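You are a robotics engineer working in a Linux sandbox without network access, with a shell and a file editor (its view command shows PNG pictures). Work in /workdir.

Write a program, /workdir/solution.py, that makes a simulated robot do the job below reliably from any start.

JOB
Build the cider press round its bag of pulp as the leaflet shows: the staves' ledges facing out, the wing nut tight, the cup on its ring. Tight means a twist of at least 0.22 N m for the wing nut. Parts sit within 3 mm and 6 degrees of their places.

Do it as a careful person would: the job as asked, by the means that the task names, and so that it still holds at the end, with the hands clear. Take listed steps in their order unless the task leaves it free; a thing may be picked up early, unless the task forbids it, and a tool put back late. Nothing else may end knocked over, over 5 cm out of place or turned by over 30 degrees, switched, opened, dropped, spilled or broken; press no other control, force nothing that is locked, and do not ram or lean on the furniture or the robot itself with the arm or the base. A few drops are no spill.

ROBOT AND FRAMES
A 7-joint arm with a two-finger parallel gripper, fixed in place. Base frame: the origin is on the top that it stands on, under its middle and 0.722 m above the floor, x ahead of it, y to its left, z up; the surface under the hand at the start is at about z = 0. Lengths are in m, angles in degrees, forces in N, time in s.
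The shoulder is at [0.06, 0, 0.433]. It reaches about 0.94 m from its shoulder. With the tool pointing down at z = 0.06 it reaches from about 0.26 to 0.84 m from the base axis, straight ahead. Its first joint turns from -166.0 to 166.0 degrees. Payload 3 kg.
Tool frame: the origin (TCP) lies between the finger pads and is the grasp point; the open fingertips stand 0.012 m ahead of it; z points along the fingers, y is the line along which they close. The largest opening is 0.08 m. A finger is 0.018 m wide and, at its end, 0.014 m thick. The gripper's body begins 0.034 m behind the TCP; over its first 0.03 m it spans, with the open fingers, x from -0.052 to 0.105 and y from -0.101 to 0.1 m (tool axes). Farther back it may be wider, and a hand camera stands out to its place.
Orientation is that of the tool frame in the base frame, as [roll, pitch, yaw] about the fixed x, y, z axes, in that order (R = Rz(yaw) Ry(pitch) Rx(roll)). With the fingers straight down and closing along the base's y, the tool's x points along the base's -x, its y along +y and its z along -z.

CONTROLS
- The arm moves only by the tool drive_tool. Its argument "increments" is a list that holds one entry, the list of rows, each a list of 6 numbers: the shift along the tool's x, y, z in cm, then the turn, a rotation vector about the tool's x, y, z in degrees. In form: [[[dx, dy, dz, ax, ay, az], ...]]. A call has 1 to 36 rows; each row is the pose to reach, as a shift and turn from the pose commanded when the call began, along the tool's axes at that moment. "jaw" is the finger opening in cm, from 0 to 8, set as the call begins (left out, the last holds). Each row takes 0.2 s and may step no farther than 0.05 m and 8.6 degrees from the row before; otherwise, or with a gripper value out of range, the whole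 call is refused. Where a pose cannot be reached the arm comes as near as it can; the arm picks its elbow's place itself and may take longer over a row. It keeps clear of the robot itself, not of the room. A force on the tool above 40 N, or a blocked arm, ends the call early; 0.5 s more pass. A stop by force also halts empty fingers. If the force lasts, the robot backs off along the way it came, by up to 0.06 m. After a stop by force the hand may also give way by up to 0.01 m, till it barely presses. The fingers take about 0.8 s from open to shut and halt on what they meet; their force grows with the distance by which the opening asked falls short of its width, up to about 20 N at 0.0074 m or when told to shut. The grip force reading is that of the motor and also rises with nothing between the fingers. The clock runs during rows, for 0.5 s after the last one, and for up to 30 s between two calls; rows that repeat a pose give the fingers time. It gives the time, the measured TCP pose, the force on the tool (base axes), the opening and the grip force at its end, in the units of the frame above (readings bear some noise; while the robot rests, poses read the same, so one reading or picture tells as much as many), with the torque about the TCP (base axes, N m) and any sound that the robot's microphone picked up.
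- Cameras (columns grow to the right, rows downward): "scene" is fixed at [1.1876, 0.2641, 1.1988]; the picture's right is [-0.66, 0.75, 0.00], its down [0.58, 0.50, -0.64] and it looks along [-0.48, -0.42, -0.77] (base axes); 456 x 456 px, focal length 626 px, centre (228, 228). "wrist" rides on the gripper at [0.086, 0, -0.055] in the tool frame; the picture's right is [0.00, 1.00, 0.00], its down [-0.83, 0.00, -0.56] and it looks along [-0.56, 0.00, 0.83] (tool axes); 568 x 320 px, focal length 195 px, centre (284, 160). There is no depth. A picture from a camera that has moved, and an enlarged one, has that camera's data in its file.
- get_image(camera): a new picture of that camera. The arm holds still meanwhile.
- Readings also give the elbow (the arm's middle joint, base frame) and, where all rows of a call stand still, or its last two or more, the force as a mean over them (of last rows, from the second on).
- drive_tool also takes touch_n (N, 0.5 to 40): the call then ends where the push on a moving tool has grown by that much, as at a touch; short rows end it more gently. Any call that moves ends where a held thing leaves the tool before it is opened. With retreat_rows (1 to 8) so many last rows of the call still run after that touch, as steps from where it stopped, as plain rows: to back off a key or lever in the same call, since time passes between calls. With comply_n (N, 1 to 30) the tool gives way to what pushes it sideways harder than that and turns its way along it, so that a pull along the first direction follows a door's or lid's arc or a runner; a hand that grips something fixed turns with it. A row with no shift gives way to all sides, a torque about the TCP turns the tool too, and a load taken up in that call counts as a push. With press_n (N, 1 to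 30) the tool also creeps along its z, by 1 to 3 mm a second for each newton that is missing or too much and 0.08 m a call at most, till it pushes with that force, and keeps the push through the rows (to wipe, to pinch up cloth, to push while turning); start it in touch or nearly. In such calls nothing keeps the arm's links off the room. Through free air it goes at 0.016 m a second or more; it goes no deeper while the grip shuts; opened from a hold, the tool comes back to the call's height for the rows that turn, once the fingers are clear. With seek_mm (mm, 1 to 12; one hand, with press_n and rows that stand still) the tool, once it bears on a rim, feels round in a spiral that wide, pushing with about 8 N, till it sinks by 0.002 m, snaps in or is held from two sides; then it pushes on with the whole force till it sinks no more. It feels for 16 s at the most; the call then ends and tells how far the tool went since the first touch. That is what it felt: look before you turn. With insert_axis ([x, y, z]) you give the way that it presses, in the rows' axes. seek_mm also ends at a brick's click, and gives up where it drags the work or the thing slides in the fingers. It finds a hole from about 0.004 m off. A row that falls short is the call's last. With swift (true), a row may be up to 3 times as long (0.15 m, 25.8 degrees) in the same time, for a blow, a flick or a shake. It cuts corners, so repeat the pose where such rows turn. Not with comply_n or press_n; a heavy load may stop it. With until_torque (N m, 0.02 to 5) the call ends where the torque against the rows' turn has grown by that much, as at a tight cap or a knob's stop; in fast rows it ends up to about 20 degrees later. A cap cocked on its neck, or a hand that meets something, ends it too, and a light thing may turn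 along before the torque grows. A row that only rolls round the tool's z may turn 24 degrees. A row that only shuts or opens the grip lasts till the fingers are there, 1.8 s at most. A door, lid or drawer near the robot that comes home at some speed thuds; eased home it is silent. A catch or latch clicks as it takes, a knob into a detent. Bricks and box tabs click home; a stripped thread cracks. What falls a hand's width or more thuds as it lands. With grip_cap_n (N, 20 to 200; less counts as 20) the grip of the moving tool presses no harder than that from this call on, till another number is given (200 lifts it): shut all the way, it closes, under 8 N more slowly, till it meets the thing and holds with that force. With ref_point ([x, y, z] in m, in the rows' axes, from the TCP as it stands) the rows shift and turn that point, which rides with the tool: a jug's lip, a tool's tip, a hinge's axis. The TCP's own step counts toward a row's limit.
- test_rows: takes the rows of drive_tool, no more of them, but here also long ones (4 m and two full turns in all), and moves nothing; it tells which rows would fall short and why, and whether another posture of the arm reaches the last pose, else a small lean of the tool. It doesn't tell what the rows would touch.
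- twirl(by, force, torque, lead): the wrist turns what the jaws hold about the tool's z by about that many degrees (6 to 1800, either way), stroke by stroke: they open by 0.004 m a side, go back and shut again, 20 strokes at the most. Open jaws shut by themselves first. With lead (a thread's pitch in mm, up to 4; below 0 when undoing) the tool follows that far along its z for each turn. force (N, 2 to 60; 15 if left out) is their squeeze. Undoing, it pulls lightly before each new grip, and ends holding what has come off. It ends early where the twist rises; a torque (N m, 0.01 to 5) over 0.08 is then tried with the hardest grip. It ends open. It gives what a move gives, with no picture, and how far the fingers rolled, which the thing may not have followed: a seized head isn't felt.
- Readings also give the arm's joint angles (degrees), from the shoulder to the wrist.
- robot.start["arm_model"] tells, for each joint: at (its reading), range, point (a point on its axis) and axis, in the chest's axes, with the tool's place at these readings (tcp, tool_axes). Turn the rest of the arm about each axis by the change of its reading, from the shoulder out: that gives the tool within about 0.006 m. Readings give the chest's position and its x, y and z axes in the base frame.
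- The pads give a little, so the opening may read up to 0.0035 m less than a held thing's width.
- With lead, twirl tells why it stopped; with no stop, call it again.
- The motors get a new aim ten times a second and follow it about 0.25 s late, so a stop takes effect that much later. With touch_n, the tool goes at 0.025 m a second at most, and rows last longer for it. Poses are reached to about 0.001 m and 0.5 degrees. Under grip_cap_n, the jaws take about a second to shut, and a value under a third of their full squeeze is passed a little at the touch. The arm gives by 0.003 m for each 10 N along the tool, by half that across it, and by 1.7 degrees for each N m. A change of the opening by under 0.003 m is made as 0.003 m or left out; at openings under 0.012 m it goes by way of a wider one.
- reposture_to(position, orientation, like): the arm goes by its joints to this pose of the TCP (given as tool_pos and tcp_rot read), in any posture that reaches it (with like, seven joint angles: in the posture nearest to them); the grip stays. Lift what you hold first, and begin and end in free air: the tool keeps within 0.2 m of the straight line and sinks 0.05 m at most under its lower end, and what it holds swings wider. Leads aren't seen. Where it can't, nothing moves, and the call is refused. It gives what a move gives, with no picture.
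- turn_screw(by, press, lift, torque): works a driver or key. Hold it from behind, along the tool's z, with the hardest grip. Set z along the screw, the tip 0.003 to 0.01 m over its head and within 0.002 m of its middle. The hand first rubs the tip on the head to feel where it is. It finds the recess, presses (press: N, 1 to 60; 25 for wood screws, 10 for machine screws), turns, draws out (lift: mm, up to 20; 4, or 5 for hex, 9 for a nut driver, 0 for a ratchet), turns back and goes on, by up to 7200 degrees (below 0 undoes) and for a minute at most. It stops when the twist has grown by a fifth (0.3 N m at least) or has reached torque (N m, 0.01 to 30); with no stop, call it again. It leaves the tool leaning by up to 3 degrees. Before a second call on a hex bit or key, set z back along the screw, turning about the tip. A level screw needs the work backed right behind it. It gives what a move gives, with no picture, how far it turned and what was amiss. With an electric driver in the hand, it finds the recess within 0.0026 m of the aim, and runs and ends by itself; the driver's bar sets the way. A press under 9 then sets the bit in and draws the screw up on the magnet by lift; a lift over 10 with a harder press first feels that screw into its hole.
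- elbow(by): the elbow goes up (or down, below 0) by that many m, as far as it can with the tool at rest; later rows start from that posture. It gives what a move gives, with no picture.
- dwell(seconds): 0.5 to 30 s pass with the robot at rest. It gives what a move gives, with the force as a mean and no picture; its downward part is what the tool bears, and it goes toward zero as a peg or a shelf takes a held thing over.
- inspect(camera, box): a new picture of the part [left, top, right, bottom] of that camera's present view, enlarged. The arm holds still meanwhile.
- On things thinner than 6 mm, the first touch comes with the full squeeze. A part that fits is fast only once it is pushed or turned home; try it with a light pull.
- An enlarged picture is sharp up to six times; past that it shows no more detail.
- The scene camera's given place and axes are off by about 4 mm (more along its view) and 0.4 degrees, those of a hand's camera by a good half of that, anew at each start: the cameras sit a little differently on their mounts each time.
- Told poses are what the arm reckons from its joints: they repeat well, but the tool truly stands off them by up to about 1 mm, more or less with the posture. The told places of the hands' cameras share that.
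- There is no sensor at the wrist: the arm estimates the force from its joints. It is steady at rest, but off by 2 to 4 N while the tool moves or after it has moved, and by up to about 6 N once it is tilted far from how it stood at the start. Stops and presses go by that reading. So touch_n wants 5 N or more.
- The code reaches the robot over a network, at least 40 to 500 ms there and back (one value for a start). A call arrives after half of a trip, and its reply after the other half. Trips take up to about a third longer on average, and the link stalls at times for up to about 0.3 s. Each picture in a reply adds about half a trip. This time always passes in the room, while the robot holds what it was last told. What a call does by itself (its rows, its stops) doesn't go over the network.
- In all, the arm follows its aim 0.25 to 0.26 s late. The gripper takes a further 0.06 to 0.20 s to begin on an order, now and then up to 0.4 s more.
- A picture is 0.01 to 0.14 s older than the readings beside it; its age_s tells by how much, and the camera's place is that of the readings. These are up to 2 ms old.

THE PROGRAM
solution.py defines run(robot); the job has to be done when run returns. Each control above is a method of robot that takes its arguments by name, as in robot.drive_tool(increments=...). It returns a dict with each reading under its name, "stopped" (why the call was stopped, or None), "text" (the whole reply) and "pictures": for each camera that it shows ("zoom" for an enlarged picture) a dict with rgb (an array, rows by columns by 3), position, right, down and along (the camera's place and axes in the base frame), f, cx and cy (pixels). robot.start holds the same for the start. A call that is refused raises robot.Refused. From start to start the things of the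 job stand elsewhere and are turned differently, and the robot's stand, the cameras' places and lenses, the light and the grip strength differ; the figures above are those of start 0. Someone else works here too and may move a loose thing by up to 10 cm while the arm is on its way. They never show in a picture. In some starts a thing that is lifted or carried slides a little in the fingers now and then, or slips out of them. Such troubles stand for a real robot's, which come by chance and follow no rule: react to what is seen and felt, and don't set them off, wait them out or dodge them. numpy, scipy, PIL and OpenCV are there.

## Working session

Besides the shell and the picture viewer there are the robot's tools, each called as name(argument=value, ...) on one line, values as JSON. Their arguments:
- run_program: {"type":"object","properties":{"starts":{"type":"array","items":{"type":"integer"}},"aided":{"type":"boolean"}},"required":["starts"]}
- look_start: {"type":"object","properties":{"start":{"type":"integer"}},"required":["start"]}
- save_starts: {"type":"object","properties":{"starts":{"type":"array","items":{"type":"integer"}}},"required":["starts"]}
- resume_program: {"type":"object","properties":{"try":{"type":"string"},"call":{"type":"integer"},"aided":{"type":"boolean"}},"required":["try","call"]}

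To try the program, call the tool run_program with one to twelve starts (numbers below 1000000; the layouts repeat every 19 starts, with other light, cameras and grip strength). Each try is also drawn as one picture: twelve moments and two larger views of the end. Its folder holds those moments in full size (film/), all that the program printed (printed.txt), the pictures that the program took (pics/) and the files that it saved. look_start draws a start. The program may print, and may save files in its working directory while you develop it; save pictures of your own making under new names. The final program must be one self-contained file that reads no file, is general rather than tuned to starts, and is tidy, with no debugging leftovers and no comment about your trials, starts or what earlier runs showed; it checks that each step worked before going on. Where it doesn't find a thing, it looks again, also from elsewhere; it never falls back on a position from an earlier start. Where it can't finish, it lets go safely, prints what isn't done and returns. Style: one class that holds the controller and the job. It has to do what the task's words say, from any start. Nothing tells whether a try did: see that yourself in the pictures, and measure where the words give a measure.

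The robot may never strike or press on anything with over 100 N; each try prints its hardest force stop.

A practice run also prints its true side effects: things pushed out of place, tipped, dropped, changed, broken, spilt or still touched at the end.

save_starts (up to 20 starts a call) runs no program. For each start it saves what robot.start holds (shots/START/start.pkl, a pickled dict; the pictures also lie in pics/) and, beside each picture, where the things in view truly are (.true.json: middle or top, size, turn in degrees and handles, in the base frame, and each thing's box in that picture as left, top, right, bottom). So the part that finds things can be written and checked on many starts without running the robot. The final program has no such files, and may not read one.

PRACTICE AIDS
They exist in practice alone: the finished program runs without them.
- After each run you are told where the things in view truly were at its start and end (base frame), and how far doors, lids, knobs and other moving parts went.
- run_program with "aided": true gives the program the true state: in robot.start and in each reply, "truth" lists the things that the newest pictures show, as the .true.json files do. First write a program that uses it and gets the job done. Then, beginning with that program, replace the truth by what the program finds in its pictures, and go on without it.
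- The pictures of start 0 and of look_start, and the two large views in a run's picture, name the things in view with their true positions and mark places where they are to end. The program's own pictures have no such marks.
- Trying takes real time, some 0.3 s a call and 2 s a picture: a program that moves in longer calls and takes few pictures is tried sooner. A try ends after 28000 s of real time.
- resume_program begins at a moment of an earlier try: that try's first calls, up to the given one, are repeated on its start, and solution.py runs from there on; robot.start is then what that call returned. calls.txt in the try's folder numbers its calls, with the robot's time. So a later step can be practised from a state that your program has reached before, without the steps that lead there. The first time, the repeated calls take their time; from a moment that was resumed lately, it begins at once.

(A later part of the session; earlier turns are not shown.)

```bash
cd /workdir && cat dev/t_views.py | head -40; grep -n "hoop" dev/p4_shapes.py dev/p4b_grips.py | cut -c1-220; grep -h "final hoop" runs/05*/log.txt runs/047*/log.txt| cut -c1-120; ls runs/050_start153/film | head -20
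```

```text
"""t_views.py run cols scale n1 n2 ... -> pics/views.png"""
import sys; sys.path.insert(0,'/workdir/dev')
from devlib import *
G=load(*ALL); globals().update(G)
def getview(run,n):
    d=pickle.load(open('%s/v%03d.pk'%(run,n),'rb')); v=Record(**d['view']); v.mask=None; v.image=cv2.imread('%s/v%03d.png'%(run,n))[...,::-1].astype(np.float32)
    v.blockers=[Record(shape=finger_shape(round(2*(b*1000-27.5))),pose=v.tool) for b in d['blockers']]
    return v,[make_thing(*t) for t in d['things']],[make_thing(*t) for t in d['others']],d['tag']
if __name__=='__main__':
    run=glob.glob('runs/%s*'%sys.argv[1])[0]; ims=[]
    for n in sys.argv[4:]:
        v,T,O,tag=getview(run,abs(int(n))); im=overlay(G,v,T if int(n)>0 else [],T+O,float(sys.argv[3])); cv2.putText(im,n+' '+tag,(4,16),0,.55,(0,255,255),1); ims.append(im)
    grid(ims,int(sys.argv[2]),'pics/views.png')
dev/p4_shapes.py:44:    "hoop": make_shape([*tube(65.3, 68.5, 0, 16, 48), *around([box(68.5, 90, -7, 7, 0, 16)], 2)]),
dev/p4b_grips.py:45:    elif name == "hoop":
dev/p4b_grips.py:103:    seat("hoop", 0, (0, 0, 148.5), 180, [(0, 0, 90), (0, 0, 28)]),
  final hoop [  1.7   1.4 147.8][ 0.4 -1.1  0.9] [0.0021, 1.44] 0.74 336.16
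  final hoop [ -1.2  -0.  150. ][0.4 0.4 0. ] [0.0015, 0.59] 0.64 433.9
  final hoop [  0.2  -0.6 149.9][  0.6   0.5 179.8] [0.0011, 0.79] 0.63 418.12
  final hoop [  0.7   0.5 150. ][-0.3 -0.2  0.7] [0.0014, 0.78] 0.67 402.74
  final hoop [  2.1  -0.4 147.6][  0.8   0.8 179.2] [0.0021, 1.37] 0.73 355.68
  final hoop [  1.5  -0.4 147.6][  -0.1    0.  -179.9] [0.0017, 0.0893] 0.75 387.51
  final hoop [  1.4  -0.7 148.6][  0.6   0.4 179.8] [0.0015, 0.82] 0.74 362.83
  final hoop [ -1.   -0.6 145.6][  0.8   1.2 178.9] [0.0024, 1.86] 0.45 337.95
  final hoop [  2.7   1.3 147.6][ 1.3 -0.1  0.5] [0.003, 1.41] 0.76 354.67
  final hoop [  2.3   0.7 147.3][ -1.6   0.6 180. ] [0.0024, 1.69] 0.76 358.85
  final hoop [ -1.    0.8 147.7][ 0.4  0.3 -0.5] [0.0014, 0.7] 0.73 349.57
  final hoop [  2.6   0.8 148. ][ -1.    0.8 179.3] [0.0026, 1.45] 0.74 333.14
  final hoop [  0.7   0.6 148.5][-0.5 -0.5 -0.1] [0.0009, 0.74] 0.71 386.46
  final hoop [  0.7   2.2 148.8][ 1.3 -0.1  2.3] [0.0021, 2.65] 0.69 352.74
  final hoop [  0.2  -0.5 147.4][0.8 0.1 0.7] [0.001, 1.07] 0.71 348.93
  final hoop [ -0.3  -0.1 146.9][ 0.6 -0.1 -0.1] [0.0012, 0.63] 0.74 380.39
  final hoop [  1.3   1.1 148.1][ -1.2   0.6 179.1] [0.0015, 1.64] 0.81 356.31
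  final hoop [  1.2   0.1 147.6][ -0.4  -0.2 179.6] [0.0013, 0.6] 0.74 342.44
  final hoop [  2.2  -0.6 147.9][   0.9    0.7 -179.8] [0.0022, 1.17] 0.74 360.34
  final hoop [ -0.5   0.1 149.5][   0.1    0.3 -179.6] [0.0009, 0.51] 0.65 399.75
  final hoop [  0.1   1.4 147.8][ 1.5  0.  -0. ] [0.0013, 1.54] 0.76 390.64
00_0s.png
01_66s.png
02_120s.png
03_169s.png
04_267s.png
05_410s.png
06_634s.png
07_828s.png
08_1024s.png
09_1201s.png
10_1482s.png
11_1771s.png
```

```bash
cd /workdir && for r in runs/050* runs/047*; do echo -n "$(basename $r) "; awk '/^== .* hoop seat/{f=1} /^## state 9/{f=0} f&&/seated\?/{printf "%s ", $0} f&&/in seat/{printf "%s", $0}' $r/log.txt | cut -c1-170; echo; done | grep -v "^$"
```

```text
050_start145   seated? [ 0.61 -0.28 -0.18] 0 0   in seat [  0.1   1.6 147.9][ 0.9 -1.2  0.8] [0.7, 0.69] 74.04
050_start146 
050_start147   seated? [0.46 1.94 0.87] 0 0   in seat [ -2.   -0.2 150.5][0.1 0.3 0.3] [0.79, 0.79] 96.25
050_start148   seated? [-0.19  1.61 -0.09] 0 0   in seat [ -1.6  -0.6 150.3][  0.2  -0.4 179.9] [0.77, 0.7] 96.35
050_start149   seated? [0.15 0.44 0.09] 0 0   in seat [  0.1   0.5 150.9][ 0.1 -0.8  0.2] [0.77, 0.74] 82.08
050_start150   seated? [-0.09  1.36  0.6 ] 0 0   in seat [ -0.2  -0.5 148.8][  0.7  -0.3 179.6] [0.78, 0.79] 92.85
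050_start151   seated? [-0.46 -0.43 -2.63] 0 0   in seat [  0.3  -0.2 145.8][ -0.   -0.1 179.8] [0.7, 0.77] 75.13
050_start152   seated? [ 0.37 -0.25  0.2 ] 0 0   in seat [  1.   -0.2 150.8][ -0.1   1.7 179.5] [0.81, 0.8] 80.09
050_start153   seated? [ 0.67  0.41 -1.82] 0 0   in seat [ -0.6   1.4 146.7][  -0.2    0.7 -179.7] [0.53, 0.54] 70.02
050_start154   seated? [-0.31  0.62  1.03] 0 0   in seat [  1.4   0.2 150.2][0.1 0.2 0.2] [0.79, 0.54] 92.44
050_start155   seated? [-0.66  0.14  0.77] 0 0   in seat [  0.2  -0.2 150.5][  0.   -0.2 179.8] [0.85, 0.78] 92.66
050_start156   seated? [-0.4   0.03  0.39] 0 0   in seat [  0.3   0.3 150.3][0.4 0.4 0. ] [0.65, 0.66] 87.08
047_start133   seated? [ 0.15 -1.25 -2.49] 0 0   in seat [ -0.4   1.2 146.8][ -0.    0.8 180. ] [0.5, 0.52] 77.28
047_start134   seated? [-0.15  0.41  0.87] 0 0   in seat [ -1.1  -0.2 150.8][-0.2  0.3  0.4] [0.79, 0.79] 95.45
047_start135   seated? [-0.22  1.03  1.44] 0 0   in seat [  1.2  -0.1 151. ][-0.1 -0.  -0.4] [0.76, 0.69] 93.44
047_start136 
047_start137   seated? [ 0.18 -0.07 -0.35] 0 0   in seat [  1.8  -1.2 150.3][0.  0.2 0.6] [0.77, 0.67] 92.47
047_start138   seated? [ 1.38  0.68 -1.97] 0 0   in seat [ -0.6  -0.  146.6][ 1.6 -0.5  0.2] [0.72, 0.61] 97.37
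047_start139   seated? [0.07 1.27 0.34] 0 0   in seat [ -1.    0.1 150.5][ -0.   -0.2 179.8] [0.85, 0.86] 93.77
047_start140   seated? [0.87 1.15 0.46] 0 0   in seat [ -0.3  -0.5 150.1][ -0.1  -0.2 179.8] [0.79, 0.8] 95.69
047_start141   seated? [-0.01 -1.18 -3.2 ] 0 0   in seat [  1.2   0.6 145.8][   0.1    0.3 -179.3] [0.68, 0.76] 76.11
047_start142   seated? [ 0.36 -0.22  0.87] 0 0   in seat [ -1.5   0.2 150.4][   0.1   -0.1 -179.7] [0.84, 0.83] 99.05
047_start143 
047_start144   seated? [ 0.6  -0.6  -0.87] 0 0   in seat [ -2.    0.6 150.2][0.1 0.1 0.5] [0.84, 0.84] 96.91
```

```bash
cd /workdir && cat > dev/t_hoop.py <<'EOF'
"""t_hoop.py run : the hoop's place in the stand's frame, view by view"""
import sys; sys.path.insert(0,'/workdir/dev')
from t_views import *
rng=np.random.default_rng(0)
for r in sys.argv[2:]:
    run=glob.glob('runs/%s*'%r)[0]; n=0; heads={}; cur=''
    for l in open(run+'/log.txt'):
        if l.startswith('=='): cur=' '.join(l.split()[1:5])[:24]
        if '[view' in l: heads[int(l.split()[1][:-1])]=cur
    last=None; k=0
    for n in sorted(heads):
        v,T,O,tag=getview(run,n)
        if tag not in('stand','final'): continue
        A=T+O; st=next(t for t in A if t.name=='stand'); h=next(t for t in A if t.name=='hoop')
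        if np.linalg.norm((inverse(st.pose)@h.pose)[:3,3]-(0,0,.148))>.008: continue
        k+=1
        if heads[n]==last and k%int(sys.argv[1]): continue
        last=heads[n]
        oth=[t for t in A if t is not h]
        fits=[refit(make_thing('hoop',st.pose@shift(x*MM,y*MM,.1485)@turn(Z,bearing((inverse(st.pose)@h.pose)[:3,0]))),[v],oth,leeway(2,1.5,1,2),rng) for x,y in((0,0),(3,0),(-3,0),(0,3),(0,-3))]
        f=max(fits,key=lambda t:t.support)
        print(n,tag,heads[n].ljust(25),show(inverse(st.pose)@f.pose),'%.2f %.0f'%(f.support,f.evidence))
EOF
export OMP_NUM_THREADS=1 OPENBLAS_NUM_THREADS=1; (timeout 500 python3 -u dev/t_hoop.py 3 050_start153 > /tmp/h1.txt 2>&1 & timeout 500 python3 -u dev/t_hoop.py 5 050_start154 > /tmp/h2.txt 2>&1; wait); cat /tmp/h1.txt; echo; cat /tmp/h2.txt
```

```text
Traceback (most recent call last):
  File "/workdir/dev/t_hoop.py", line 14, in <module>
    A=T+O; st=next(t for t in A if t.name=='stand'); h=next(t for t in A if t.name=='hoop')
                                                       ~~~~^^^^^^^^^^^^^^^^^^^^^^^^^^^^^^^^
StopIteration

Traceback (most recent call last):
  File "/workdir/dev/t_hoop.py", line 14, in <module>
    A=T+O; st=next(t for t in A if t.name=='stand'); h=next(t for t in A if t.name=='hoop')
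                                                       ~~~~^^^^^^^^^^^^^^^^^^^^^^^^^^^^^^^^
StopIteration
```

```bash
cd /workdir && sed -i "s/h=next(t for t in A if t.name=='hoop')/h=next((t for t in A if t.name=='hoop'),None)\n        if h is None: continue/" dev/t_hoop.py && export OMP_NUM_THREADS=1 OPENBLAS_NUM_THREADS=1; (timeout 500 python3 -u dev/t_hoop.py 3 050_start153 > /tmp/h1.txt 2>&1 & timeout 500 python3 -u dev/t_hoop.py 5 050_start154 > /tmp/h2.txt 2>&1; wait); cat /tmp/h1.txt; echo; cat /tmp/h2.txt; sed -n 25,60p dev/p4_shapes.py | cut -c1-200
```

```text
122 stand 595 hoop seat [419.2      [  2.1   0.8 149.6][   1.4   -0.7 -179.7] 0.75 69
128 stand 640 half plate seat       [  2.    2.5 148.1][   1.5   -4.  -178.7] 0.73 113
130 stand 640 half plate seat       [  3.    2.8 147.9][   1.1   -3.  -176.3] 0.59 104
142 stand 741 half plate seat       [  3.   -0.9 148.4][  1.1  -4.3 180. ] 0.71 106
144 stand 741 half plate seat       [  3.7  -1.3 148.4][  1.1  -3.2 179.4] 0.57 97
150 stand 741 half plate seat       [  4.1  -0.4 149.2][ -0.2  -3.  179.7] 0.53 97
162 stand 821 half plate seat       [  2.9  -0.7 148.6][  2.7  -3.6 178.5] 0.58 106
168 stand 821 half plate seat       [  3.    0.1 150.6][  -0.6   -4.  -179.2] 0.55 102
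174 stand 821 half plate seat       [  2.8   0.5 149.3][  0.   -4.  179.4] 0.52 97
182 stand 901 half plate seat       [  1.9   1.5 148. ][   2.1   -4.4 -179.9] 0.63 106
185 stand 901 half plate seat       [  1.5   0.7 148.6][  1.5  -4.  179.9] 0.78 124
191 stand 944 block seat [278.1     [  2.5   0.7 148.1][  1.8  -4.8 179.9] 0.68 98
194 stand 944 block seat [278.1     [  2.6   0.9 148.4][  2.   -3.8 179.7] 0.84 89
210 stand 1067 block seat [322.7    [  1.4   0.4 148.3][  0.9  -4.1 179.9] 0.63 91
214 stand 1067 block seat [322.7    [  3.4  -0.9 146.9][  1.2  -3.9 178.5] 0.69 61
219 stand 1067 block seat [322.7    [  0.6   0.3 148.4][  1.5  -4.8 179.7] 0.82 83
223 stand 1067 block seat [322.7    [  0.6   0.5 149. ][  1.   -4.6 179.9] 0.77 83
232 stand 1135 disc seat [          [  0.3   0.4 148.8][  1.5  -5.1 179.8] 0.82 82
238 stand 1174 cup seat [           [  3.2   0.2 142.4][   0.5   -0.1 -179.6] 0.58 39
252 stand 1273 wing nut seat        [  1.7  -2.  146. ][  0.5  -1.4 179.5] 0.56 99
258 stand 1273 wing nut seat        [  0.2   0.5 147.1][  1.7  -2.1 179.3] 0.60 89
263 stand 1273 wing nut seat        [  1.1   0.4 146.2][   0.4   -2.1 -178.6] 0.66 104
269 stand 1273 wing nut seat        [  1.2   0.3 146.3][   0.7   -3.4 -178.2] 0.68 103
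275 stand 1273 wing nut seat        [  1.1   0.4 146. ][  -0.1   -3.3 -178. ] 0.67 103
281 stand 1273 wing nut seat        [ -2.8   1.3 146.6][   1.    -0.5 -175.5] 0.54 97
287 stand 1273 wing nut seat        [  0.6   0.6 147. ][   0.6   -4.4 -178.5] 0.68 95
293 stand 1273 wing nut seat        [  0.7  -3.3 147.5][   0.8   -1.3 -179.5] 0.55 90
301 stand 1651 slide [ 0.           [  6.6   2.3 154. ][  1.4  -0.8 179.5] 0.30 61
305 final 1651 slide [ 0.           [  4.7   0.6 150.1][  0.5  -1.6 175.4] 0.42 118

103 stand 542 hoop seat [347.7      [  1.5   0.3 150.1][0.  0.2 0.3] 0.78 93
114 stand 633 half plate seat       [  3.2   0.8 149.9][-0.5 -0.2  0.2] 0.66 114
120 stand 633 half plate seat       [  3.2   1.  149.7][-0.5  0.1  0.3] 0.74 103
132 stand 713 half plate seat       [  3.3   0.7 150.3][-0.2  0.7  0.1] 0.70 110
137 stand 713 half plate seat       [  2.7  -0.6 150.6][-0.1  0.5  0.3] 0.80 120
143 stand 762 block seat [354.      [  2.5   0.6 150.2][-0.2  0.5  0.1] 0.60 90
152 stand 802 block seat [390.9     [  1.5   0.1 149.7][-0.   0.4  0.7] 0.79 85
154 stand 802 block seat [390.9     [  3.7   2.1 147. ][0.8 1.  1.7] 0.73 45
162 stand 802 block seat [390.9     [  2.2   0.1 150.3][0.1 0.4 0.1] 0.84 101
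171 stand 862 disc seat [294.9      [  4.    0.3 150.4][-0.2 -0.   0.3] 0.79 100
174 stand 862 disc seat [294.9      [  3.9   0.3 150.8][-0.2 -0.2 -0. ] 0.83 103
180 stand 916 cup seat [306.6       [  1.   -0.1 147.6][-1.2  0.3  3.2] 0.67 23
193 stand 1032 wing nut seat        [  2.    0.3 150.5][-0.2  0.2  0.4] 0.86 107
197 stand 1032 wing nut seat        [  3.   -0.3 149.7][0.6 0.4 0.8] 0.78 105
206 stand 1032 wing nut seat        [  2.    0.  150.5][-0.1 -0.1  0.1] 0.84 105
216 stand 1032 wing nut seat        [  1.9  -0.2 150. ][ 0.1 -0.   0.3] 0.84 104
226 stand 1032 wing nut seat        [  1.8  -0.5 150.1][0.4 0.9 0.6] 0.84 102
236 stand 1032 wing nut seat        [  1.8  -0.6 149.8][0.5 0.8 0.1] 0.80 109
244 stand 1437 slide [ 0.           [  3.6  -0.3 148.5][ 0.  -0.3  0. ] 0.73 42
247 final 1437 slide [ 0.           [  3.4  -1.7 150.7][-0.3 -0.4 -0.9] 0.82 99


def stave_shape():
    tongue = [(x, y, z) for y in (-15.9, 15.9)
              for x, z in ((-6.5, 83), (1.7, 83), (1.7, 101), (-0.8, 105), (-5.2, 105), (-6.5, 103.5))]
    return make_shape([box(-6.5, 6.5, -15.9, 15.9, 0, 83), np.array(tongue)], grain=3)


def nut_shape():
    wing = [carry(shift(z=16.5) @ turn(Y, 90), lathe((5.6, 14), (5.6, 48), sides=16)),
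            carry(shift(54, 0, 16.5), lathe((4.2, -9), (9, -4), (9, 4), (4.2, 9), sides=16))]
    return make_shape([lathe((15, 0), (15, 26)), *around(wing, 2)],
                      circles=[(0, 26, 6.3, 1), (0, 0, 6.3, -1)], piece=5)


SHAPES = {
    "mat": mat_shape(),
    "stand": stand_shape(),
    "stave": stave_shape(),
    "hoop": make_shape([*tube(65.3, 68.5, 0, 16, 48), *around([box(68.5, 90, -7, 7, 0, 16)], 2)]),
    "half plate": make_shape([lathe((51.2, 0), (51.2, 11), sides=20, start=-82.2, end=82.2),
                              box(19, 33, -35.5, 35.5, 11, 28)]),
    "block": make_shape([box(-43, 43, -10, 10, 0, 20)]),
    "disc": make_shape([lathe((28, 0), (28, 12))], circles=[(0, 12, 6.9, 1), (0, 0, 6.9, -1)]),
    "wing nut": nut_shape(),
    "ring": make_shape([lathe((28.7, -0.9), (28.7, -0.7), sides=48)], circles=[(0, -0.7, 27.3, 1)], piece=4),
    "cup": make_shape([lathe((24, 1.3), (26.1, 33.6)), lathe((26.8, 33.6), (26.8, 36.6))], [lathe((22, 0), (22, 1.3))],
                      circles=[(0, 36.5, 23.1, 1)]),
    "pedestal": make_shape([], [box(-200, 147, -122, 222, 58, 100), lathe((100, 0), (100, 58)),
                                carry(shift(-165, 180), lathe((45, 100), (35, 1200), sides=12))], grain=8),
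}


MAT_SIZE = np.array([0.938, 0.518])
MAT_HEIGHT = 0.009
NOWHERE = shift(z=-1)
```

```bash
cd /workdir && export OMP_NUM_THREADS=1 OPENBLAS_NUM_THREADS=1; python3 dev/t_views.py 050_start153 2 1.4 -122 -185 -303 -305; sed -n 95,112p dev/p4b_grips.py | cut -c1-200; sed -n 45,50p dev/p4b_grips.py | cut -c1-200; sed -n 1,24p dev/p4_shapes.py | cut -c1-220
```

```text
    return Record(name=name, pose=at(0), ways=[[at(offset) for offset in [*way, end]] for way in ways],
                  twins=[turn(Z, a) for a in range(0, 360, symmetry)])


LEAFLET = [
    *[seat("stave", yaw, (60.7, 0, 65.5), 360, [(3, 0, 112), (0, 0, 22)], [(22, 0, 45), (0, 0, 22)])
      for yaw in (0, 90, 180, 270, 45, 135, 225, 315)],
    seat("hoop", 0, (0, 0, 148.5), 180, [(0, 0, 90), (0, 0, 28)]),
    *[seat("half plate", yaw, (0, 0, 146.3), 360, [(4.8, 0, 60), (0.1, 0, 29)]) for yaw in (0, 180)],
    *[seat("block", yaw, (0, 18, 173.7), 180, [(0, 5, 55), (0, 2.5, 8)], end=(0, 2.5, 0)) for yaw in (0, 180)],
    seat("disc", 0, (0, 0, 194), 20, [(0, 0, 60), (0, 0, 33)]),
    seat("wing nut", 0, (0, 0, 216), 30, [(0, 0, 44), (0, 0, 11)]),
    seat("cup", 0, (117, 0, 18.5), 5, *[[far * heading(side) + 70 * Z, near * heading(side) + 3.5 * Z, 3.5 * Z]
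                                        for near, far, sides in ((32, 45, (0, -30, 30)), (34, 60, (-55, 55)), (46, 78, (-77, 77)))
                                        for side in sides]),
]
BESIDE_RING = [seat("cup", 0, (117, y, 18.5), 5, [(12, 0, 70), (0, 0, 8)]) for y in (55, -55)]
    elif name == "hoop":
        grips = [*[grip for yaw in (0, 180) for grip in
                   pinches(turn(Z, yaw), 14, [(68.5, 90, 0, 16)], (80, 83), (14, 17), FROM_ABOVE, range(-30, 31))],
                 *[grip for yaw in (30, 60, 90, 120, 150) for side in (0, 180) for grip in
                   pinches(turn(Z, yaw + side) @ shift(66.9) @ turn(Z, 90), 5.0, [(-9, 9, 0, 16)], [0], (14, 17), (-20, 0, 20))]]
    elif name == "half plate":


# ---------------------------------------------------------------- the things, drawn in mm

def around(solids, count):
    return [carry(turn(Z, 360 * k / count), solid) for k in range(count) for solid in solids]


def stand_shape():
    socket = [box(68, 71, -20, 20, 65, 83), box(50.7, 53.4, -16.7, 16.7, 65, 83),
              box(53.4, 68, 16.7, 20, 65, 83), box(53.4, 68, -20, -16.7, 65, 83)]
    spout = [box(80, 106, -12.1, 12.1, 61.5, 65), box(84, 106, 9.2, 12.1, 65, 73), box(84, 106, -12.1, -9.2, 65, 73)]
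    return make_shape([box(-95, 150, -88, 88, 0, 15.8), lathe((86.2, 58), (86.2, 65), sides=48),
                       *tube(82.1, 86.2, 65, 76.2, 48, skip=1), *spout, *around(socket, 8)],
                      [lathe((62, 15), (62, 58)), lathe((46, 65), (50, 80), (50, 139), (45, 147)),
                       lathe((6, 147), (6, 219), (4, 222), sides=12)], circles=[(117, 18.3, 28.5, 1)])


def mat_shape():
    """The green mat with the rack and the leaflet that stand on it."""
    ribs = [box(162 + 66 * k, 203 + 66 * k, y - 3.3, y + 3.3, 9, 25) for k in range(4) for y in (136, 157.4, 204, 225.4)]
    leaflet = [(x, y, z) for x in (-410, 11) for y, z in ((-62, 13), (-218, 285), (-221, 283), (-65, 9))]
    easel = [(x, y, z) for x in (-410, 11) for y, z in ((-70, 9), (-259, 9), (-215, 270))]
    return make_shape([box(-469, 469, -259, 259, 0, 9), *ribs, leaflet], [easel], piece=12, grain=7, above=11)
```

View /workdir/pics/views.png

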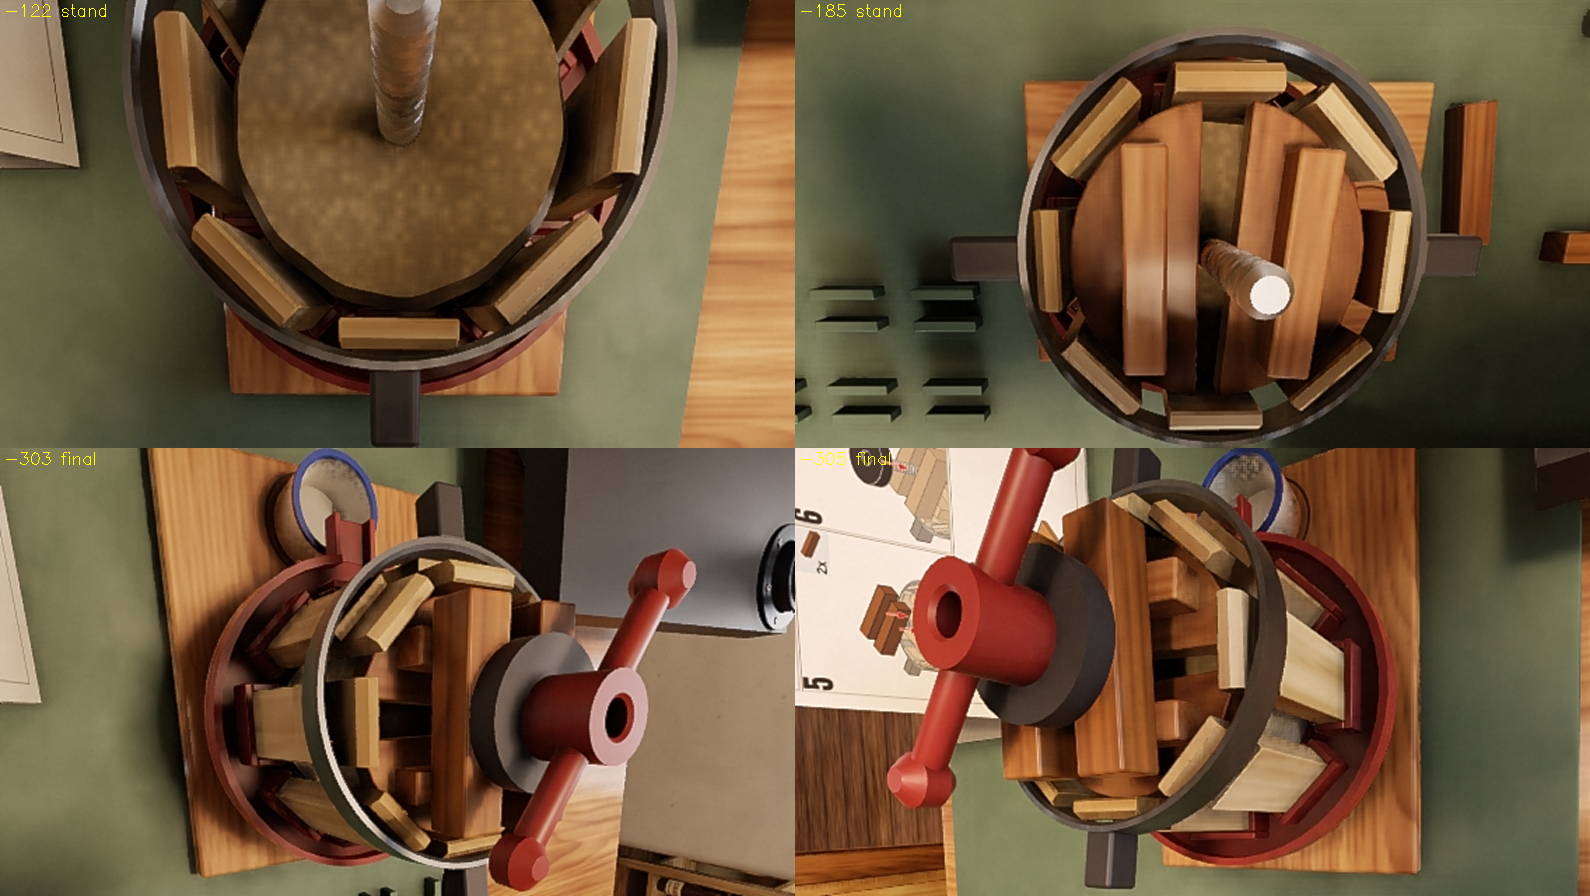

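```bash
cd /workdir && cat tools/res.sh; cat dev/build.py; ls dev; cat dev/dbg.py 2>/dev/null | head -90
```

```text
#!/bin/bash
# res.sh run state : prepares a resume from that state, prints the call number
cd /workdir; R=$(ls -d runs/$1*|head -1); echo /workdir/$R/state$(printf %02d $2).pk > dev/resume.txt
python3 dev/build.py resume $3
T=$(grep "## state $2 " $R/log.txt | awk '{print $5}'); echo $R time $T; grep -F " $T" $R/calls.txt | cut -c1-100 | tail -2
"""build.py [final] [extra part ...]: writes solution.py"""
import sys,re,ast
final='final' in sys.argv; extra=[a for a in sys.argv[1:] if a!='final']
parts=['p1_geom']+([] if final else ['dbg'])+['p2_arm','p3_vision','p4_shapes','p4b_grips','p5_find','p6_control','p7_plan','p8_job']+extra
src=''.join(open('/workdir/dev/%s.py'%p).read() for p in parts)
if final: src=''.join(l for l in src.splitlines(True) if not re.match(r'\s*log(_\w+)?\(',l))
ast.parse(src); open('/workdir/solution.py','w').write(src); print(len(src.splitlines()),'lines')
__pycache__
base.py
build.py
cal_test.py
dbg.py
devlib.py
droplib.py
droptest.py
ed.py
inject.py
leaf.py
p1_geom.py
p2_arm.py
p3_vision.py
p4_shapes.py
p4b_grips.py
p5_find.py
p6_control.py
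p7_plan.py
p8_job.py
resume.py
resume.txt
show_found.py
t_anchor.py
t_case.py
t_cases.py
t_cup.py
t_drag.py
t_drift.py
t_dropview.py
t_eps.py
t_fallen.py
t_final.py
t_find.py
t_fv.py
t_hold.py
t_hoop.py
t_last4.py
t_leaf.py
t_lost.py
t_map.py
t_mat.py
t_odd.py
t_oddplan.py
t_ph.py
t_ph2.py
t_plan.py
t_rake.py
t_ref.py
t_ring.py
t_run1.py
t_seats.py
t_sq.py
t_stack.py
t_state.py
t_views.py
t_why.py
t_why2.py
t_wide.py
tiptest.py
x_drag.py
x_nut.py
x_rake.py
x_socket.py
x_tight.py
x_watch.py
import pickle, os, time, warnings
warnings.filterwarnings('ignore',message='Gimbal')
np.set_printoptions(suppress=True, linewidth=200, legacy='1.25')
def _r(x):
    if isinstance(x,(np.ndarray,float,np.floating)): return np.round(x,4 if np.abs(x).max(initial=0)<0.1 else 2)
    if isinstance(x,(list,tuple)): return [_r(y) for y in x]
    return x
import builtins,sys
_live=os.path.basename(os.getcwd())[:3].isdigit()
_out=open('log.txt','w') if _live else sys.stdout
def print(*a,**k):
    if _live and 'file' not in k: builtins.print(*a,file=_out,flush=True)
    builtins.print(*a,**k)
def log(*a):
    builtins.print(*[str(_r(x)).replace('the force on the tool changed by as much as was asked; the commanded pose now lies on the row\'s line, as far along as the tool got','TOUCH') for x in a],file=_out,flush=True)
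def show(T):
    return '%s%s'%((T[:3,3]*1000).round(1),Rotation.from_matrix(T[:3,:3]).as_euler('xyz',degrees=True).round(1))
_n=[0]
def log_view(tag,view,things,others):
    if not os.path.basename(os.getcwd())[:3].isdigit(): return
    _n[0]+=1; log('   [view %d]'%_n[0])
    cv2.imwrite('v%03d.png'%_n[0],view.image[...,::-1].astype(np.uint8))
    pickle.dump(dict(tag=tag,view={k:v for k,v in vars(view).items() if k not in('image','blockers','mask')},things=[(t.name,t.pose) for t in things],
        others=[(t.name,t.pose) for t in others if not any(t is x for x in things)],blockers=[b.shape.high[1] for b in view.blockers]),open('v%03d.pk'%_n[0],'wb'))
_k=[0]
def log_state(job):
    _k[0]+=1
    log('## state',_k[0],'time',job.reply['time'],'cpu %.0f'%time.process_time())
    pickle.dump(dict(mount=job.mount,footing=job.footing,things=[(t.name,t.pose,[i for i,s in enumerate(LEAFLET) if s is t.seat]) for t in job.things],time=job.reply['time'],
        held=[i for i,t in enumerate(job.things) if t is job.held],hold=job.hold,grip=job.grip,start=dict(arm_model=job.robot.start['arm_model'],pictures=job.robot.start['pictures'])),open('state%02d.pk'%_k[0],'wb'))
def log_swing(job,joints):
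    d=np.abs(job.joints-joints).max()
    if d>3: log('   swing off',d,job.joints.round(),joints.round(),job.stopped)
def log_views(tag,views,things,others):
    for v in views[:4]: log_view(tag,v,things,others)
def log_likeness(fits,views):
    if len(views)<3 and views[0].f>400: log('    likeness',[round(t.support,2) for t in fits])
def log_stop(job):
    if job.stopped and 'changed by as much' not in job.stopped and 'torque grew' not in job.stopped: log('  STOP',job.reply['time'],job.stopped,job.width,job.force)
def log_move(job,m,seat):
    if hasattr(m,'fetch'): log('== %.0f'%job.reply['time'],'RAKE',show(m.thing.pose),'to',show(m.end),'hoop',[show(a) for a in m.fetch.drop.way],'grip',show(m.fetch.grip.pose),m.fetch.drop.joints.round(),job.caution,'cpu %.0f'%time.process_time())
    elif not m.goal: log('== %.0f'%job.reply['time'],seat.name,'DRAG',show(m.thing.pose),'to',show(m.tools[-1]),m.opening,m.joints[1].round(),job.caution)
    else: log('== %.0f'%job.reply['time'],seat.name,'seat' if m.goal.seat else 'stage',show(m.thing.pose),'grip',show(m.grip.pose),m.pick.joints[1].round(),m.drop.joints[1].round(),job.caution,'cpu %.0f'%time.process_time())
def log_truth(job,tag=''):
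    if 'truth' not in job.robot.start: return
    T=job.robot.get_image(camera='scene')['truth']+job.robot.get_image(camera='wrist')['truth']
    log('  truth',tag,sorted({(t['name'][-7:],*np.round(1000*np.array(t['centre'])).astype(int).tolist(),t.get('yaw')) for t in T if not tag or tag in t['name']},key=str))

def log_trace(e):
    import traceback
    if type(e) not in (InterruptedError,LookupError): print('TRACE',traceback.format_exc())
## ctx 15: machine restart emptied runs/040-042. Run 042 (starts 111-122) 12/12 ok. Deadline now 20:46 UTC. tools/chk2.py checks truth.
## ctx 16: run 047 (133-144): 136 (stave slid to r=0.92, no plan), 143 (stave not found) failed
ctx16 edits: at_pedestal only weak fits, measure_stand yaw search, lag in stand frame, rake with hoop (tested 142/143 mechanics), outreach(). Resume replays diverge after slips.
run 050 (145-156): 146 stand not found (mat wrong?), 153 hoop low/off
```

```bash
cd /workdir && cat dev/resume.py; cat dev/x_rake.py | head -30; grep -n "def move" -A48 dev/p6_control.py | cut -c1-190
```

```text
def _load(job):
    d=pickle.load(open(open('/workdir/dev/resume.txt').readline().strip(),'rb'))
    job.mount=d['mount']; job.things=[]
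    for name,at,seat in d['things']:
        t=make_thing(name,at); t.seat=LEAFLET[seat[0]] if seat else None; job.things.append(t)
    job.mat=next(t for t in job.things if t.name=='mat'); job.stand=next(t for t in job.things if t.name=='stand'); job.footing=d.get('footing',job.stand.pose)
    if d['held']: job.held=job.things[d['held'][0]]; job.hold=job.known_hold=d['hold']; job.grip=d['grip']
    exec(''.join(open('/workdir/dev/resume.txt').readlines()[1:]),globals(),dict(job=job))
CiderPress.take_stock=_load
def _at(job,name,near,p,e):
    t=min((t for t in job.loose() if t.name==name),key=lambda t:np.linalg.norm(t.pose[:2,3]-np.array(near)*MM)); t.pose=pose(np.array(p)*MM,Rotation.from_euler('xyz',e,degrees=True).as_matrix())
def _only(job,*ks):
    job.build=None
    for k in ks: job.fill(LEAFLET[k])
    raise Impasse('test over')
_init=CiderPress.__init__
def _init2(job,robot):
    robot.start.update(pickle.load(open(open('/workdir/dev/resume.txt').readline().strip(),'rb'))['start']); _init(job,robot)
CiderPress.__init__=_init2


def _raketest(job):
    job.take_stock()
    th=max((t for t in job.loose() if t.name=='stave' and t.pose[2,2]<.5),key=lambda t:outreach(middle_of(t)))
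    job.caution=1.0; m=job.plan_rake(th); log('rake?',show(th.pose),bool(m))
    if m:
        log_move(job,m,LEAFLET[0]); m.do(m); job.deliver(None,LEAFLET[0]); job.recover(); log('raked to',show(th.pose))
    raise Impasse('test over')
CiderPress.build=_raketest
46:    def move(self, *targets, stride=0.025, swing=7.0, rest=0, **options):
47-        """Moves the tool in straight lines. Only a move that feels its way (options) may be stopped."""
48-        poses = [self.aim]
49-        for target in targets:
50-            start = poses[-1]
51-            distance, degrees = gap(start, target)
52-            count = int(max(distance / stride, degrees / swing)) + 1
53-            poses += [twisted(start, twist_between(start, target) * (k + 1) / count) for k in range(count)]
54-        poses = poses[1:] + poses[-1:] * rest
55-        while poses:
56-            part, poses = poses[:36], poses[36:]
57-            self.note(self.robot.drive_tool(increments=self.rows(part), **options))
58-            distance, degrees = gap(self.tool, part[-1])
59-            if self.stopped or distance > 0.008 or degrees > 4:
60-                self.aim = self.tool
61-                if options:
62-                    return
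63-                self.shunned.append(poses[-1] if poses else part[-1])
64-                raise Mishap(f"the hand did not get where it was to go: {self.stopped}")
65-            self.aim = part[-1]
66-
67-    def jaws(self, opening):
68-        """Sets the fingers' opening; by how much that changed the force, along the tool's axes."""
69-        force = self.force
70-        self.move(self.aim, jaw=round(100 * min(opening, 0.08), 3))
71-        return (self.force - force) @ self.tool[:3, :3]
72-
73-    def travel(self, joints):
74-        """Takes the arm to that posture through free air, by a new route whenever it ends a stage in another posture."""
75-        clutter, target = self.clutter(), link_poses(joints)[7]
76-        for _ in range(8):
77-            route = self.route(self.joints, joints, clutter)
78-            if route is None:
79-                break
80-            if all(map(self.swing_to, route)) or np.less(gap(self.aim, target), (0.002, 1)).all():
81-                return
82-        self.shunned.append(target)
83-        raise Mishap("no free way for the arm")
84-
85-    def swing_to(self, joints, splits=2):
86-        """Goes to the posture by the joints, in stages where the tool's path would bulge or sag; whether it ended so."""
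87-        line = np.linspace(self.joints, joints, 9)
88-        places, stage = link_poses(line)[:, 7, :3, 3], max(line[[4, 3, 5]], key=lambda posture: min(abs(posture[1]), 8))
89-        bulge = np.linalg.norm(places - np.linspace(places[0], places[-1], 9), axis=1).max()
90-        if bulge > 0.14 or places[:, 2].min() < places[[0, -1], 2].min() - 0.03:
91-            return self.swing_to(stage, splits) and self.swing_to(joints, splits)
92-        target = link_poses(joints)[7]
93-        angles, self.above = Rotation.from_matrix(target[:3, :3]).as_euler("xyz", degrees=True), None
94-        try:
```

```bash
cd /workdir && cp -r dev /tmp/dev_bak_ctx17a && sed -n 86,98p dev/p4b_grips.py | cut -c1-200; grep -n "def misfit" -A8 dev/*.py | cut -c1-200; python3 - <<'EOF'
import sys; sys.path.insert(0,'/workdir/dev')
from ed import *
sub('p8_job',"def insert(self, way):","def insert(self, way, sink=0.004):")
sub('p8_job',"(len(way) < 3) - 0.004 * Z) @ home","(len(way) < 3) - sink * Z) @ home")
EOF
cat > dev/x_hoop.py <<'EOF'


def _htruth(job,tag):
    T={t['name']:t for t in job.robot.get_image(camera='scene')['truth']+job.robot.get_image(camera='wrist')['truth']}
    if tag=='first': log(list(T),[t for n,t in T.items() if 'hoop' in n])
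    st=next(t for n,t in T.items() if 'stand' in n or 'press' in n); F=pose(np.array(st['centre']))@turn(Z,bearing(job.stand.pose[:3,0]))@shift(-.0275)
    S=np.array([carry(inverse(F),np.array(t['centre'])) for n,t in T.items() if 'stave' in n])*1000
    h=[carry(inverse(F),np.array(t['centre']))*1000 for n,t in T.items() if 'hoop' in n]
    S=S[np.argsort((np.degrees(np.arctan2(S[:,1],S[:,0]))+20)%360)]
    log('TRUTH',tag,'hoop',[(a-(0,0,S[:,2].mean())).round(1) for a in h],'staves r',np.hypot(*S[:,:2].T).round(1),'lug',(inverse(job.stand.pose)@job.tool)[:2,3].round(2))
def _hooptest(job):
    job.take_stock(); seat=LEAFLET[8]; _htruth(job,'first')
    m=job.plan(job.candidates('hoop',None),seat,None); m.do(m); part=job.held
    drop=job.plan_drop(m.goal,seat); job.travel(drop.joints[-1]); job.measure_held()
    way=[inverse(job.stand.pose)@a for a in drop.way]
    for z in (150,149,150,149,148,150,149,144.5,144.5,144.5):
        job.measure_stand(1.5); job.move(job.over(way[0])); job.insert(way[1:],(148.5-z)*MM); tool=job.aim
        job.release(drop); job.measure_placed(part,[make_thing(part.name,part.pose),make_thing(part.name,job.stand.pose@way[-1])]); _htruth(job,z)
        job.move(tool@shift(z=-.03)); tool=shift(z=(z*0+150.3-max(z,148.5))*MM)@tool; job.feel(tool,.003,8); job.jaws(0)
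        job.held=part; job.hold=job.known_hold=shift(y=-carry(inverse(job.tool)@part.pose,m.grip.contact)[1])@inverse(job.tool)@part.pose
        job.move(shift(z=.04)@job.aim,shift(z=.09)@job.aim,stride=.005)
        for _ in range(3):
            try: job.measure_held(); break
            except Mishap as e: log(e)
    raise Impasse('test over')
CiderPress.build=_hooptest
EOF
bash tools/res.sh 050_start151 8 x_hoop; grep -c Setback runs/050_start15[13]/printed.txt; grep -n "Setback\|## state 8" runs/050_start151/log.txt runs/047_start1{33,38,41}/log.txt | cut -c1-110
```

```text
        hand = hand_shape(round(grip.width / MM) + 5, 60)
        grip.clear = clearance(hand, grip.pose, lone_part(name)) > 0.8 * MM
    return grip.clear


def seat(name, yaw, place, symmetry, *ways, end=0):
    """Where a part belongs in the stand's frame, and the ways to where it is let go as offsets from that place."""
    def at(offset):
        return turn(Z, yaw) @ pose(np.add(place, offset) * MM)

    return Record(name=name, pose=at(0), ways=[[at(offset) for offset in [*way, end]] for way in ways],
                  twins=[turn(Z, a) for a in range(0, 360, symmetry)])

dev/p4b_grips.py:147:def misfit(seat, place, at):
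dev/p4b_grips.py-148-    """Distance and angle by which the seat's part at that pose is off the place; the nut may be anywhere on its thread."""
dev/p4b_grips.py-149-    off = inverse(place) @ at
dev/p4b_grips.py-150-    slip = carry(off, SHAPES[seat.name].centre) - SHAPES[seat.name].centre
dev/p4b_grips.py-151-    distance = np.linalg.norm(slip * ((0.5, 0.5, 0.05) if seat.name == "wing nut" else (1, 1, 0.7)))
dev/p4b_grips.py-152-    return distance, angle(off[:3, 2], Z) if len(seat.twins) > 2 else min(gap(off, twin)[1] for twin in seat.twins)
2434 lines
runs/050_start151 time 1053.0
583 1053.0 s drive_tool
runs/050_start151/printed.txt:4
runs/050_start153/printed.txt:4
runs/050_start151/log.txt:162:Setback: the stave slid in the fingers.
runs/050_start151/log.txt:166:Setback: the stave slid in the fingers.
runs/050_start151/log.txt:500:## state 8 time 1053.0 cpu 310
runs/050_start151/log.txt:532:Setback: a part was not where it had been.
runs/050_start151/log.txt:657:Setback: a part was not where it had been.
runs/047_start133/log.txt:366:## state 8 time 612.7 cpu 83
runs/047_start133/log.txt:392:Setback: the hoop slid in the fingers.
runs/047_start138/log.txt:211:Setback: the hand has too little room at a stave.
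runs/047_start138/log.txt:364:## state 8 time 600.4 cpu 93
runs/047_start138/log.txt:436:Setback: a part was not where it had been.
runs/047_start138/log.txt:462:Setback: the half plate slid in the fingers.
runs/047_start141/log.txt:25:Setback: the stave slipped out of the fingers.
runs/047_start141/log.txt:388:## state 8 time 697.2 cpu 98
runs/047_start141/log.txt:478:Setback: a part was not where it had been.
runs/047_start141/log.txt:688:Setback: the wing nut slipped out of the fingers.
```

```bash
cd /workdir && bash tools/res.sh 050_start153 8 x_hoop
```

```text
2434 lines
runs/050_start153 time 594.8
393 594.8 s drive_tool
```

resume_program(try="050_start153", call=393, aided=true)

```text
start 153: the program ran to its end; ended at 750 s after 127 calls; force stops 0; side effects: none; picture: runs/051_start153/film.png
truly, at the start (base frame, m): press stand middle [0.292, 0.252, 0.12], turned -91.0 degrees; stave middle [0.151, 0.363, 0.062], turned -87.0 degrees; stave middle [0.275, 0.6, 0.062], turned -80.0 degrees; stave middle [0.409, 0.333, 0.062], turned -107.0 degrees; stave middle [0.134, 0.279, 0.062], turned 82.0 degrees; stave middle [0.154, 0.672, 0.062], turned -146.0 degrees; stave middle [0.282, 0.681, 0.062], turned -180.0 degrees; stave middle [0.06, 0.488, 0.007], turned 106.0 degrees; stave middle [0.217, 0.669, 0.062], turned -57.0 degrees; hoop middle [0.419, 0.589, 0.017], turned 19.0 degrees; half plate middle [0.198, 0.062, 0.023], turned -91.0 degrees; half plate middle [0.197, -0.02, 0.023], turned -91.0 degrees; packing block middle [0.277, -0.011, 0.019], turned -90.0 degrees; packing block middle [0.323, 0.096, 0.019], turned 6.0 degrees; iron disc middle [0.048, 0.274, 0.006], turned -62.0 degrees; enamel cup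 middle [0.264, -0.153, 0.027], turned -35.0 degrees
truly, at the end (base frame, m): press stand middle [0.292, 0.252, 0.12], turned -91.0 degrees; stave middle [0.334, 0.236, 0.128], turned 44.0 degrees; stave middle [0.231, 0.281, 0.128], turned -90.0 degrees; stave middle [0.335, 0.322, 0.128], turned 134.0 degrees; stave middle [0.157, 0.348, 0.062], turned 95.0 degrees; stave middle [0.293, 0.34, 0.128], turned 179.0 degrees; stave middle [0.291, 0.219, 0.128], turned -1.0 degrees; stave middle [0.25, 0.323, 0.128], turned -136.0 degrees; stave middle [0.353, 0.279, 0.128], turned 89.0 degrees; hoop middle [-0.04, 0.331, 0.008], turned -69.0 degrees; half plate middle [0.198, 0.062, 0.023], turned -91.0 degrees; half plate middle [0.197, -0.02, 0.023], turned -91.0 degrees; packing block middle [0.277, -0.011, 0.019], turned -90.0 degrees; packing block middle [0.323, 0.096, 0.019], turned 6.0 degrees; iron disc middle [0.051, 0.281, 0.006], turned -63.0 degrees; enamel cup middle [0.264, -0.153, 0.027], turned -35.0 degrees
Stopped: the hoop slid in the fingers.
Setback: the hoop slid in the fingers.
Setback: the hoop slipped out of the fingers.
Not done: hoop not in its place, half plate not in its place, half plate not in its place, block not in its place, block not in its place, disc not in its place, wing nut not in its place, cup not in its place, wing nut not tight.
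```

```bash
cd /workdir && python3 - <<'EOF'
s=open('dev/x_hoop.py').read()
s=s[:s.index('def _hooptest')]+'''def _hooptest(job):
    job.take_stock(); seat=LEAFLET[8]
    for s in LEAFLET[:8]: job.fill(s)
    _htruth(job,'first'); Zs=[150,149,150,149,148,150,149,148,144.5,144.5]; old=job.insert; rec=job.release
    def ins(way): old(way,(148.5-Zs[0])*MM)
    def rel(drop): job.left=job.aim; rec(drop)
    job.insert=ins; job.release=rel
    while Zs:
        job.fill(seat); z=Zs.pop(0); _htruth(job,z); part=job.occupant(seat)
        if not Zs: break
        tool=job.left
        job.move(tool@shift(z=-.03)); job.feel(shift(z=(150.3-max(z,148.5))*MM)@tool,.003,8); job.jaws(0)
        job.held=part; part.seat=None; job.hold=job.known_hold=shift(y=-carry(inverse(job.tool)@part.pose,job.grip.contact)[1])@inverse(job.tool)@part.pose
        try:
            job.above=shift(z=.09)@job.aim; job.move(shift(z=.04)@job.aim,job.above,stride=.005); job.measure_held()
        except Mishap as e: log(e)
        for _ in range(4):
            try:
                if job.held: job.deliver(Record(seat=seat,ways=[[job.stand.pose@a for a in w] for w in seat.ways]) if False else job.goal,seat)
                break
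            except Mishap as e: log(e)
    raise Impasse('test over')
_deliver=CiderPress.deliver
def _deliver2(job,goal,seat):
    if goal and goal.seat: job.goal=goal
    _deliver(job,goal,seat)
CiderPress.deliver=_deliver2
CiderPress.build=_hooptest
'''
open('dev/x_hoop.py','w').write(s)
EOF
python3 dev/build.py x_hoop; grep -n "def plan_drop" -A22 dev/p7_plan.py | cut -c1-180
```

```text
2425 lines
116:    def plan_drop(self, goal, seat):
117-        """How to put the part down as it lies in the fingers: at the goal if that can be done, else on a free spot."""
118-        part, clutter = self.held, self.clutter()
119-        grip = Record(pose=inverse(self.hold), width=self.grip.width, clear=True)
120-        choices = [] if not goal else [self.seats(seat)] if goal.seat else [[site(shift(z=h) @ goal.pose)] for h in (0, 0.002)]
121-        for height, attitude in product((0, 0.002, 0.006), (UPRIGHT, squared(part.pose))):
122-            choices.append(self.stages(part, seat, self.free_spot(part, clutter) + height * Z, attitude))
123-        for sites, self.caution in product(choices, (1.0, 0.6, 0.3)):
124-            drops = [Record(**vars(drop), goal=place) for place in sites
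125-                     for drop in [self.station(part.name, place.ways or self.ways_to(place.pose, grip), grip, clutter,
126-                                               bool(place.seat))] if drop]
127-            for drop in sorted(drops, key=lambda d: d.cost + np.abs(d.joints[-1] - self.joints).max() / 300)[:2]:
128-                if self.route(self.joints, drop.joints[-1], clutter):
129-                    return drop
130-        return None
131-
132-    def plan(self, things, seat, last=None):
133-        """The next move toward filling the seat, and the part that it is for.
134-
135-        A part goes straight to the seat if it can, else by way of free spots, else it is first tipped up or brought clear.
136-        What the last move was meant to make possible is tried first.
137-        """
138-        name, rounds = seat.name, [(things, caution, (0, 1, 1, 2)) for caution in (1.0, 0.6, 0.3)]
```

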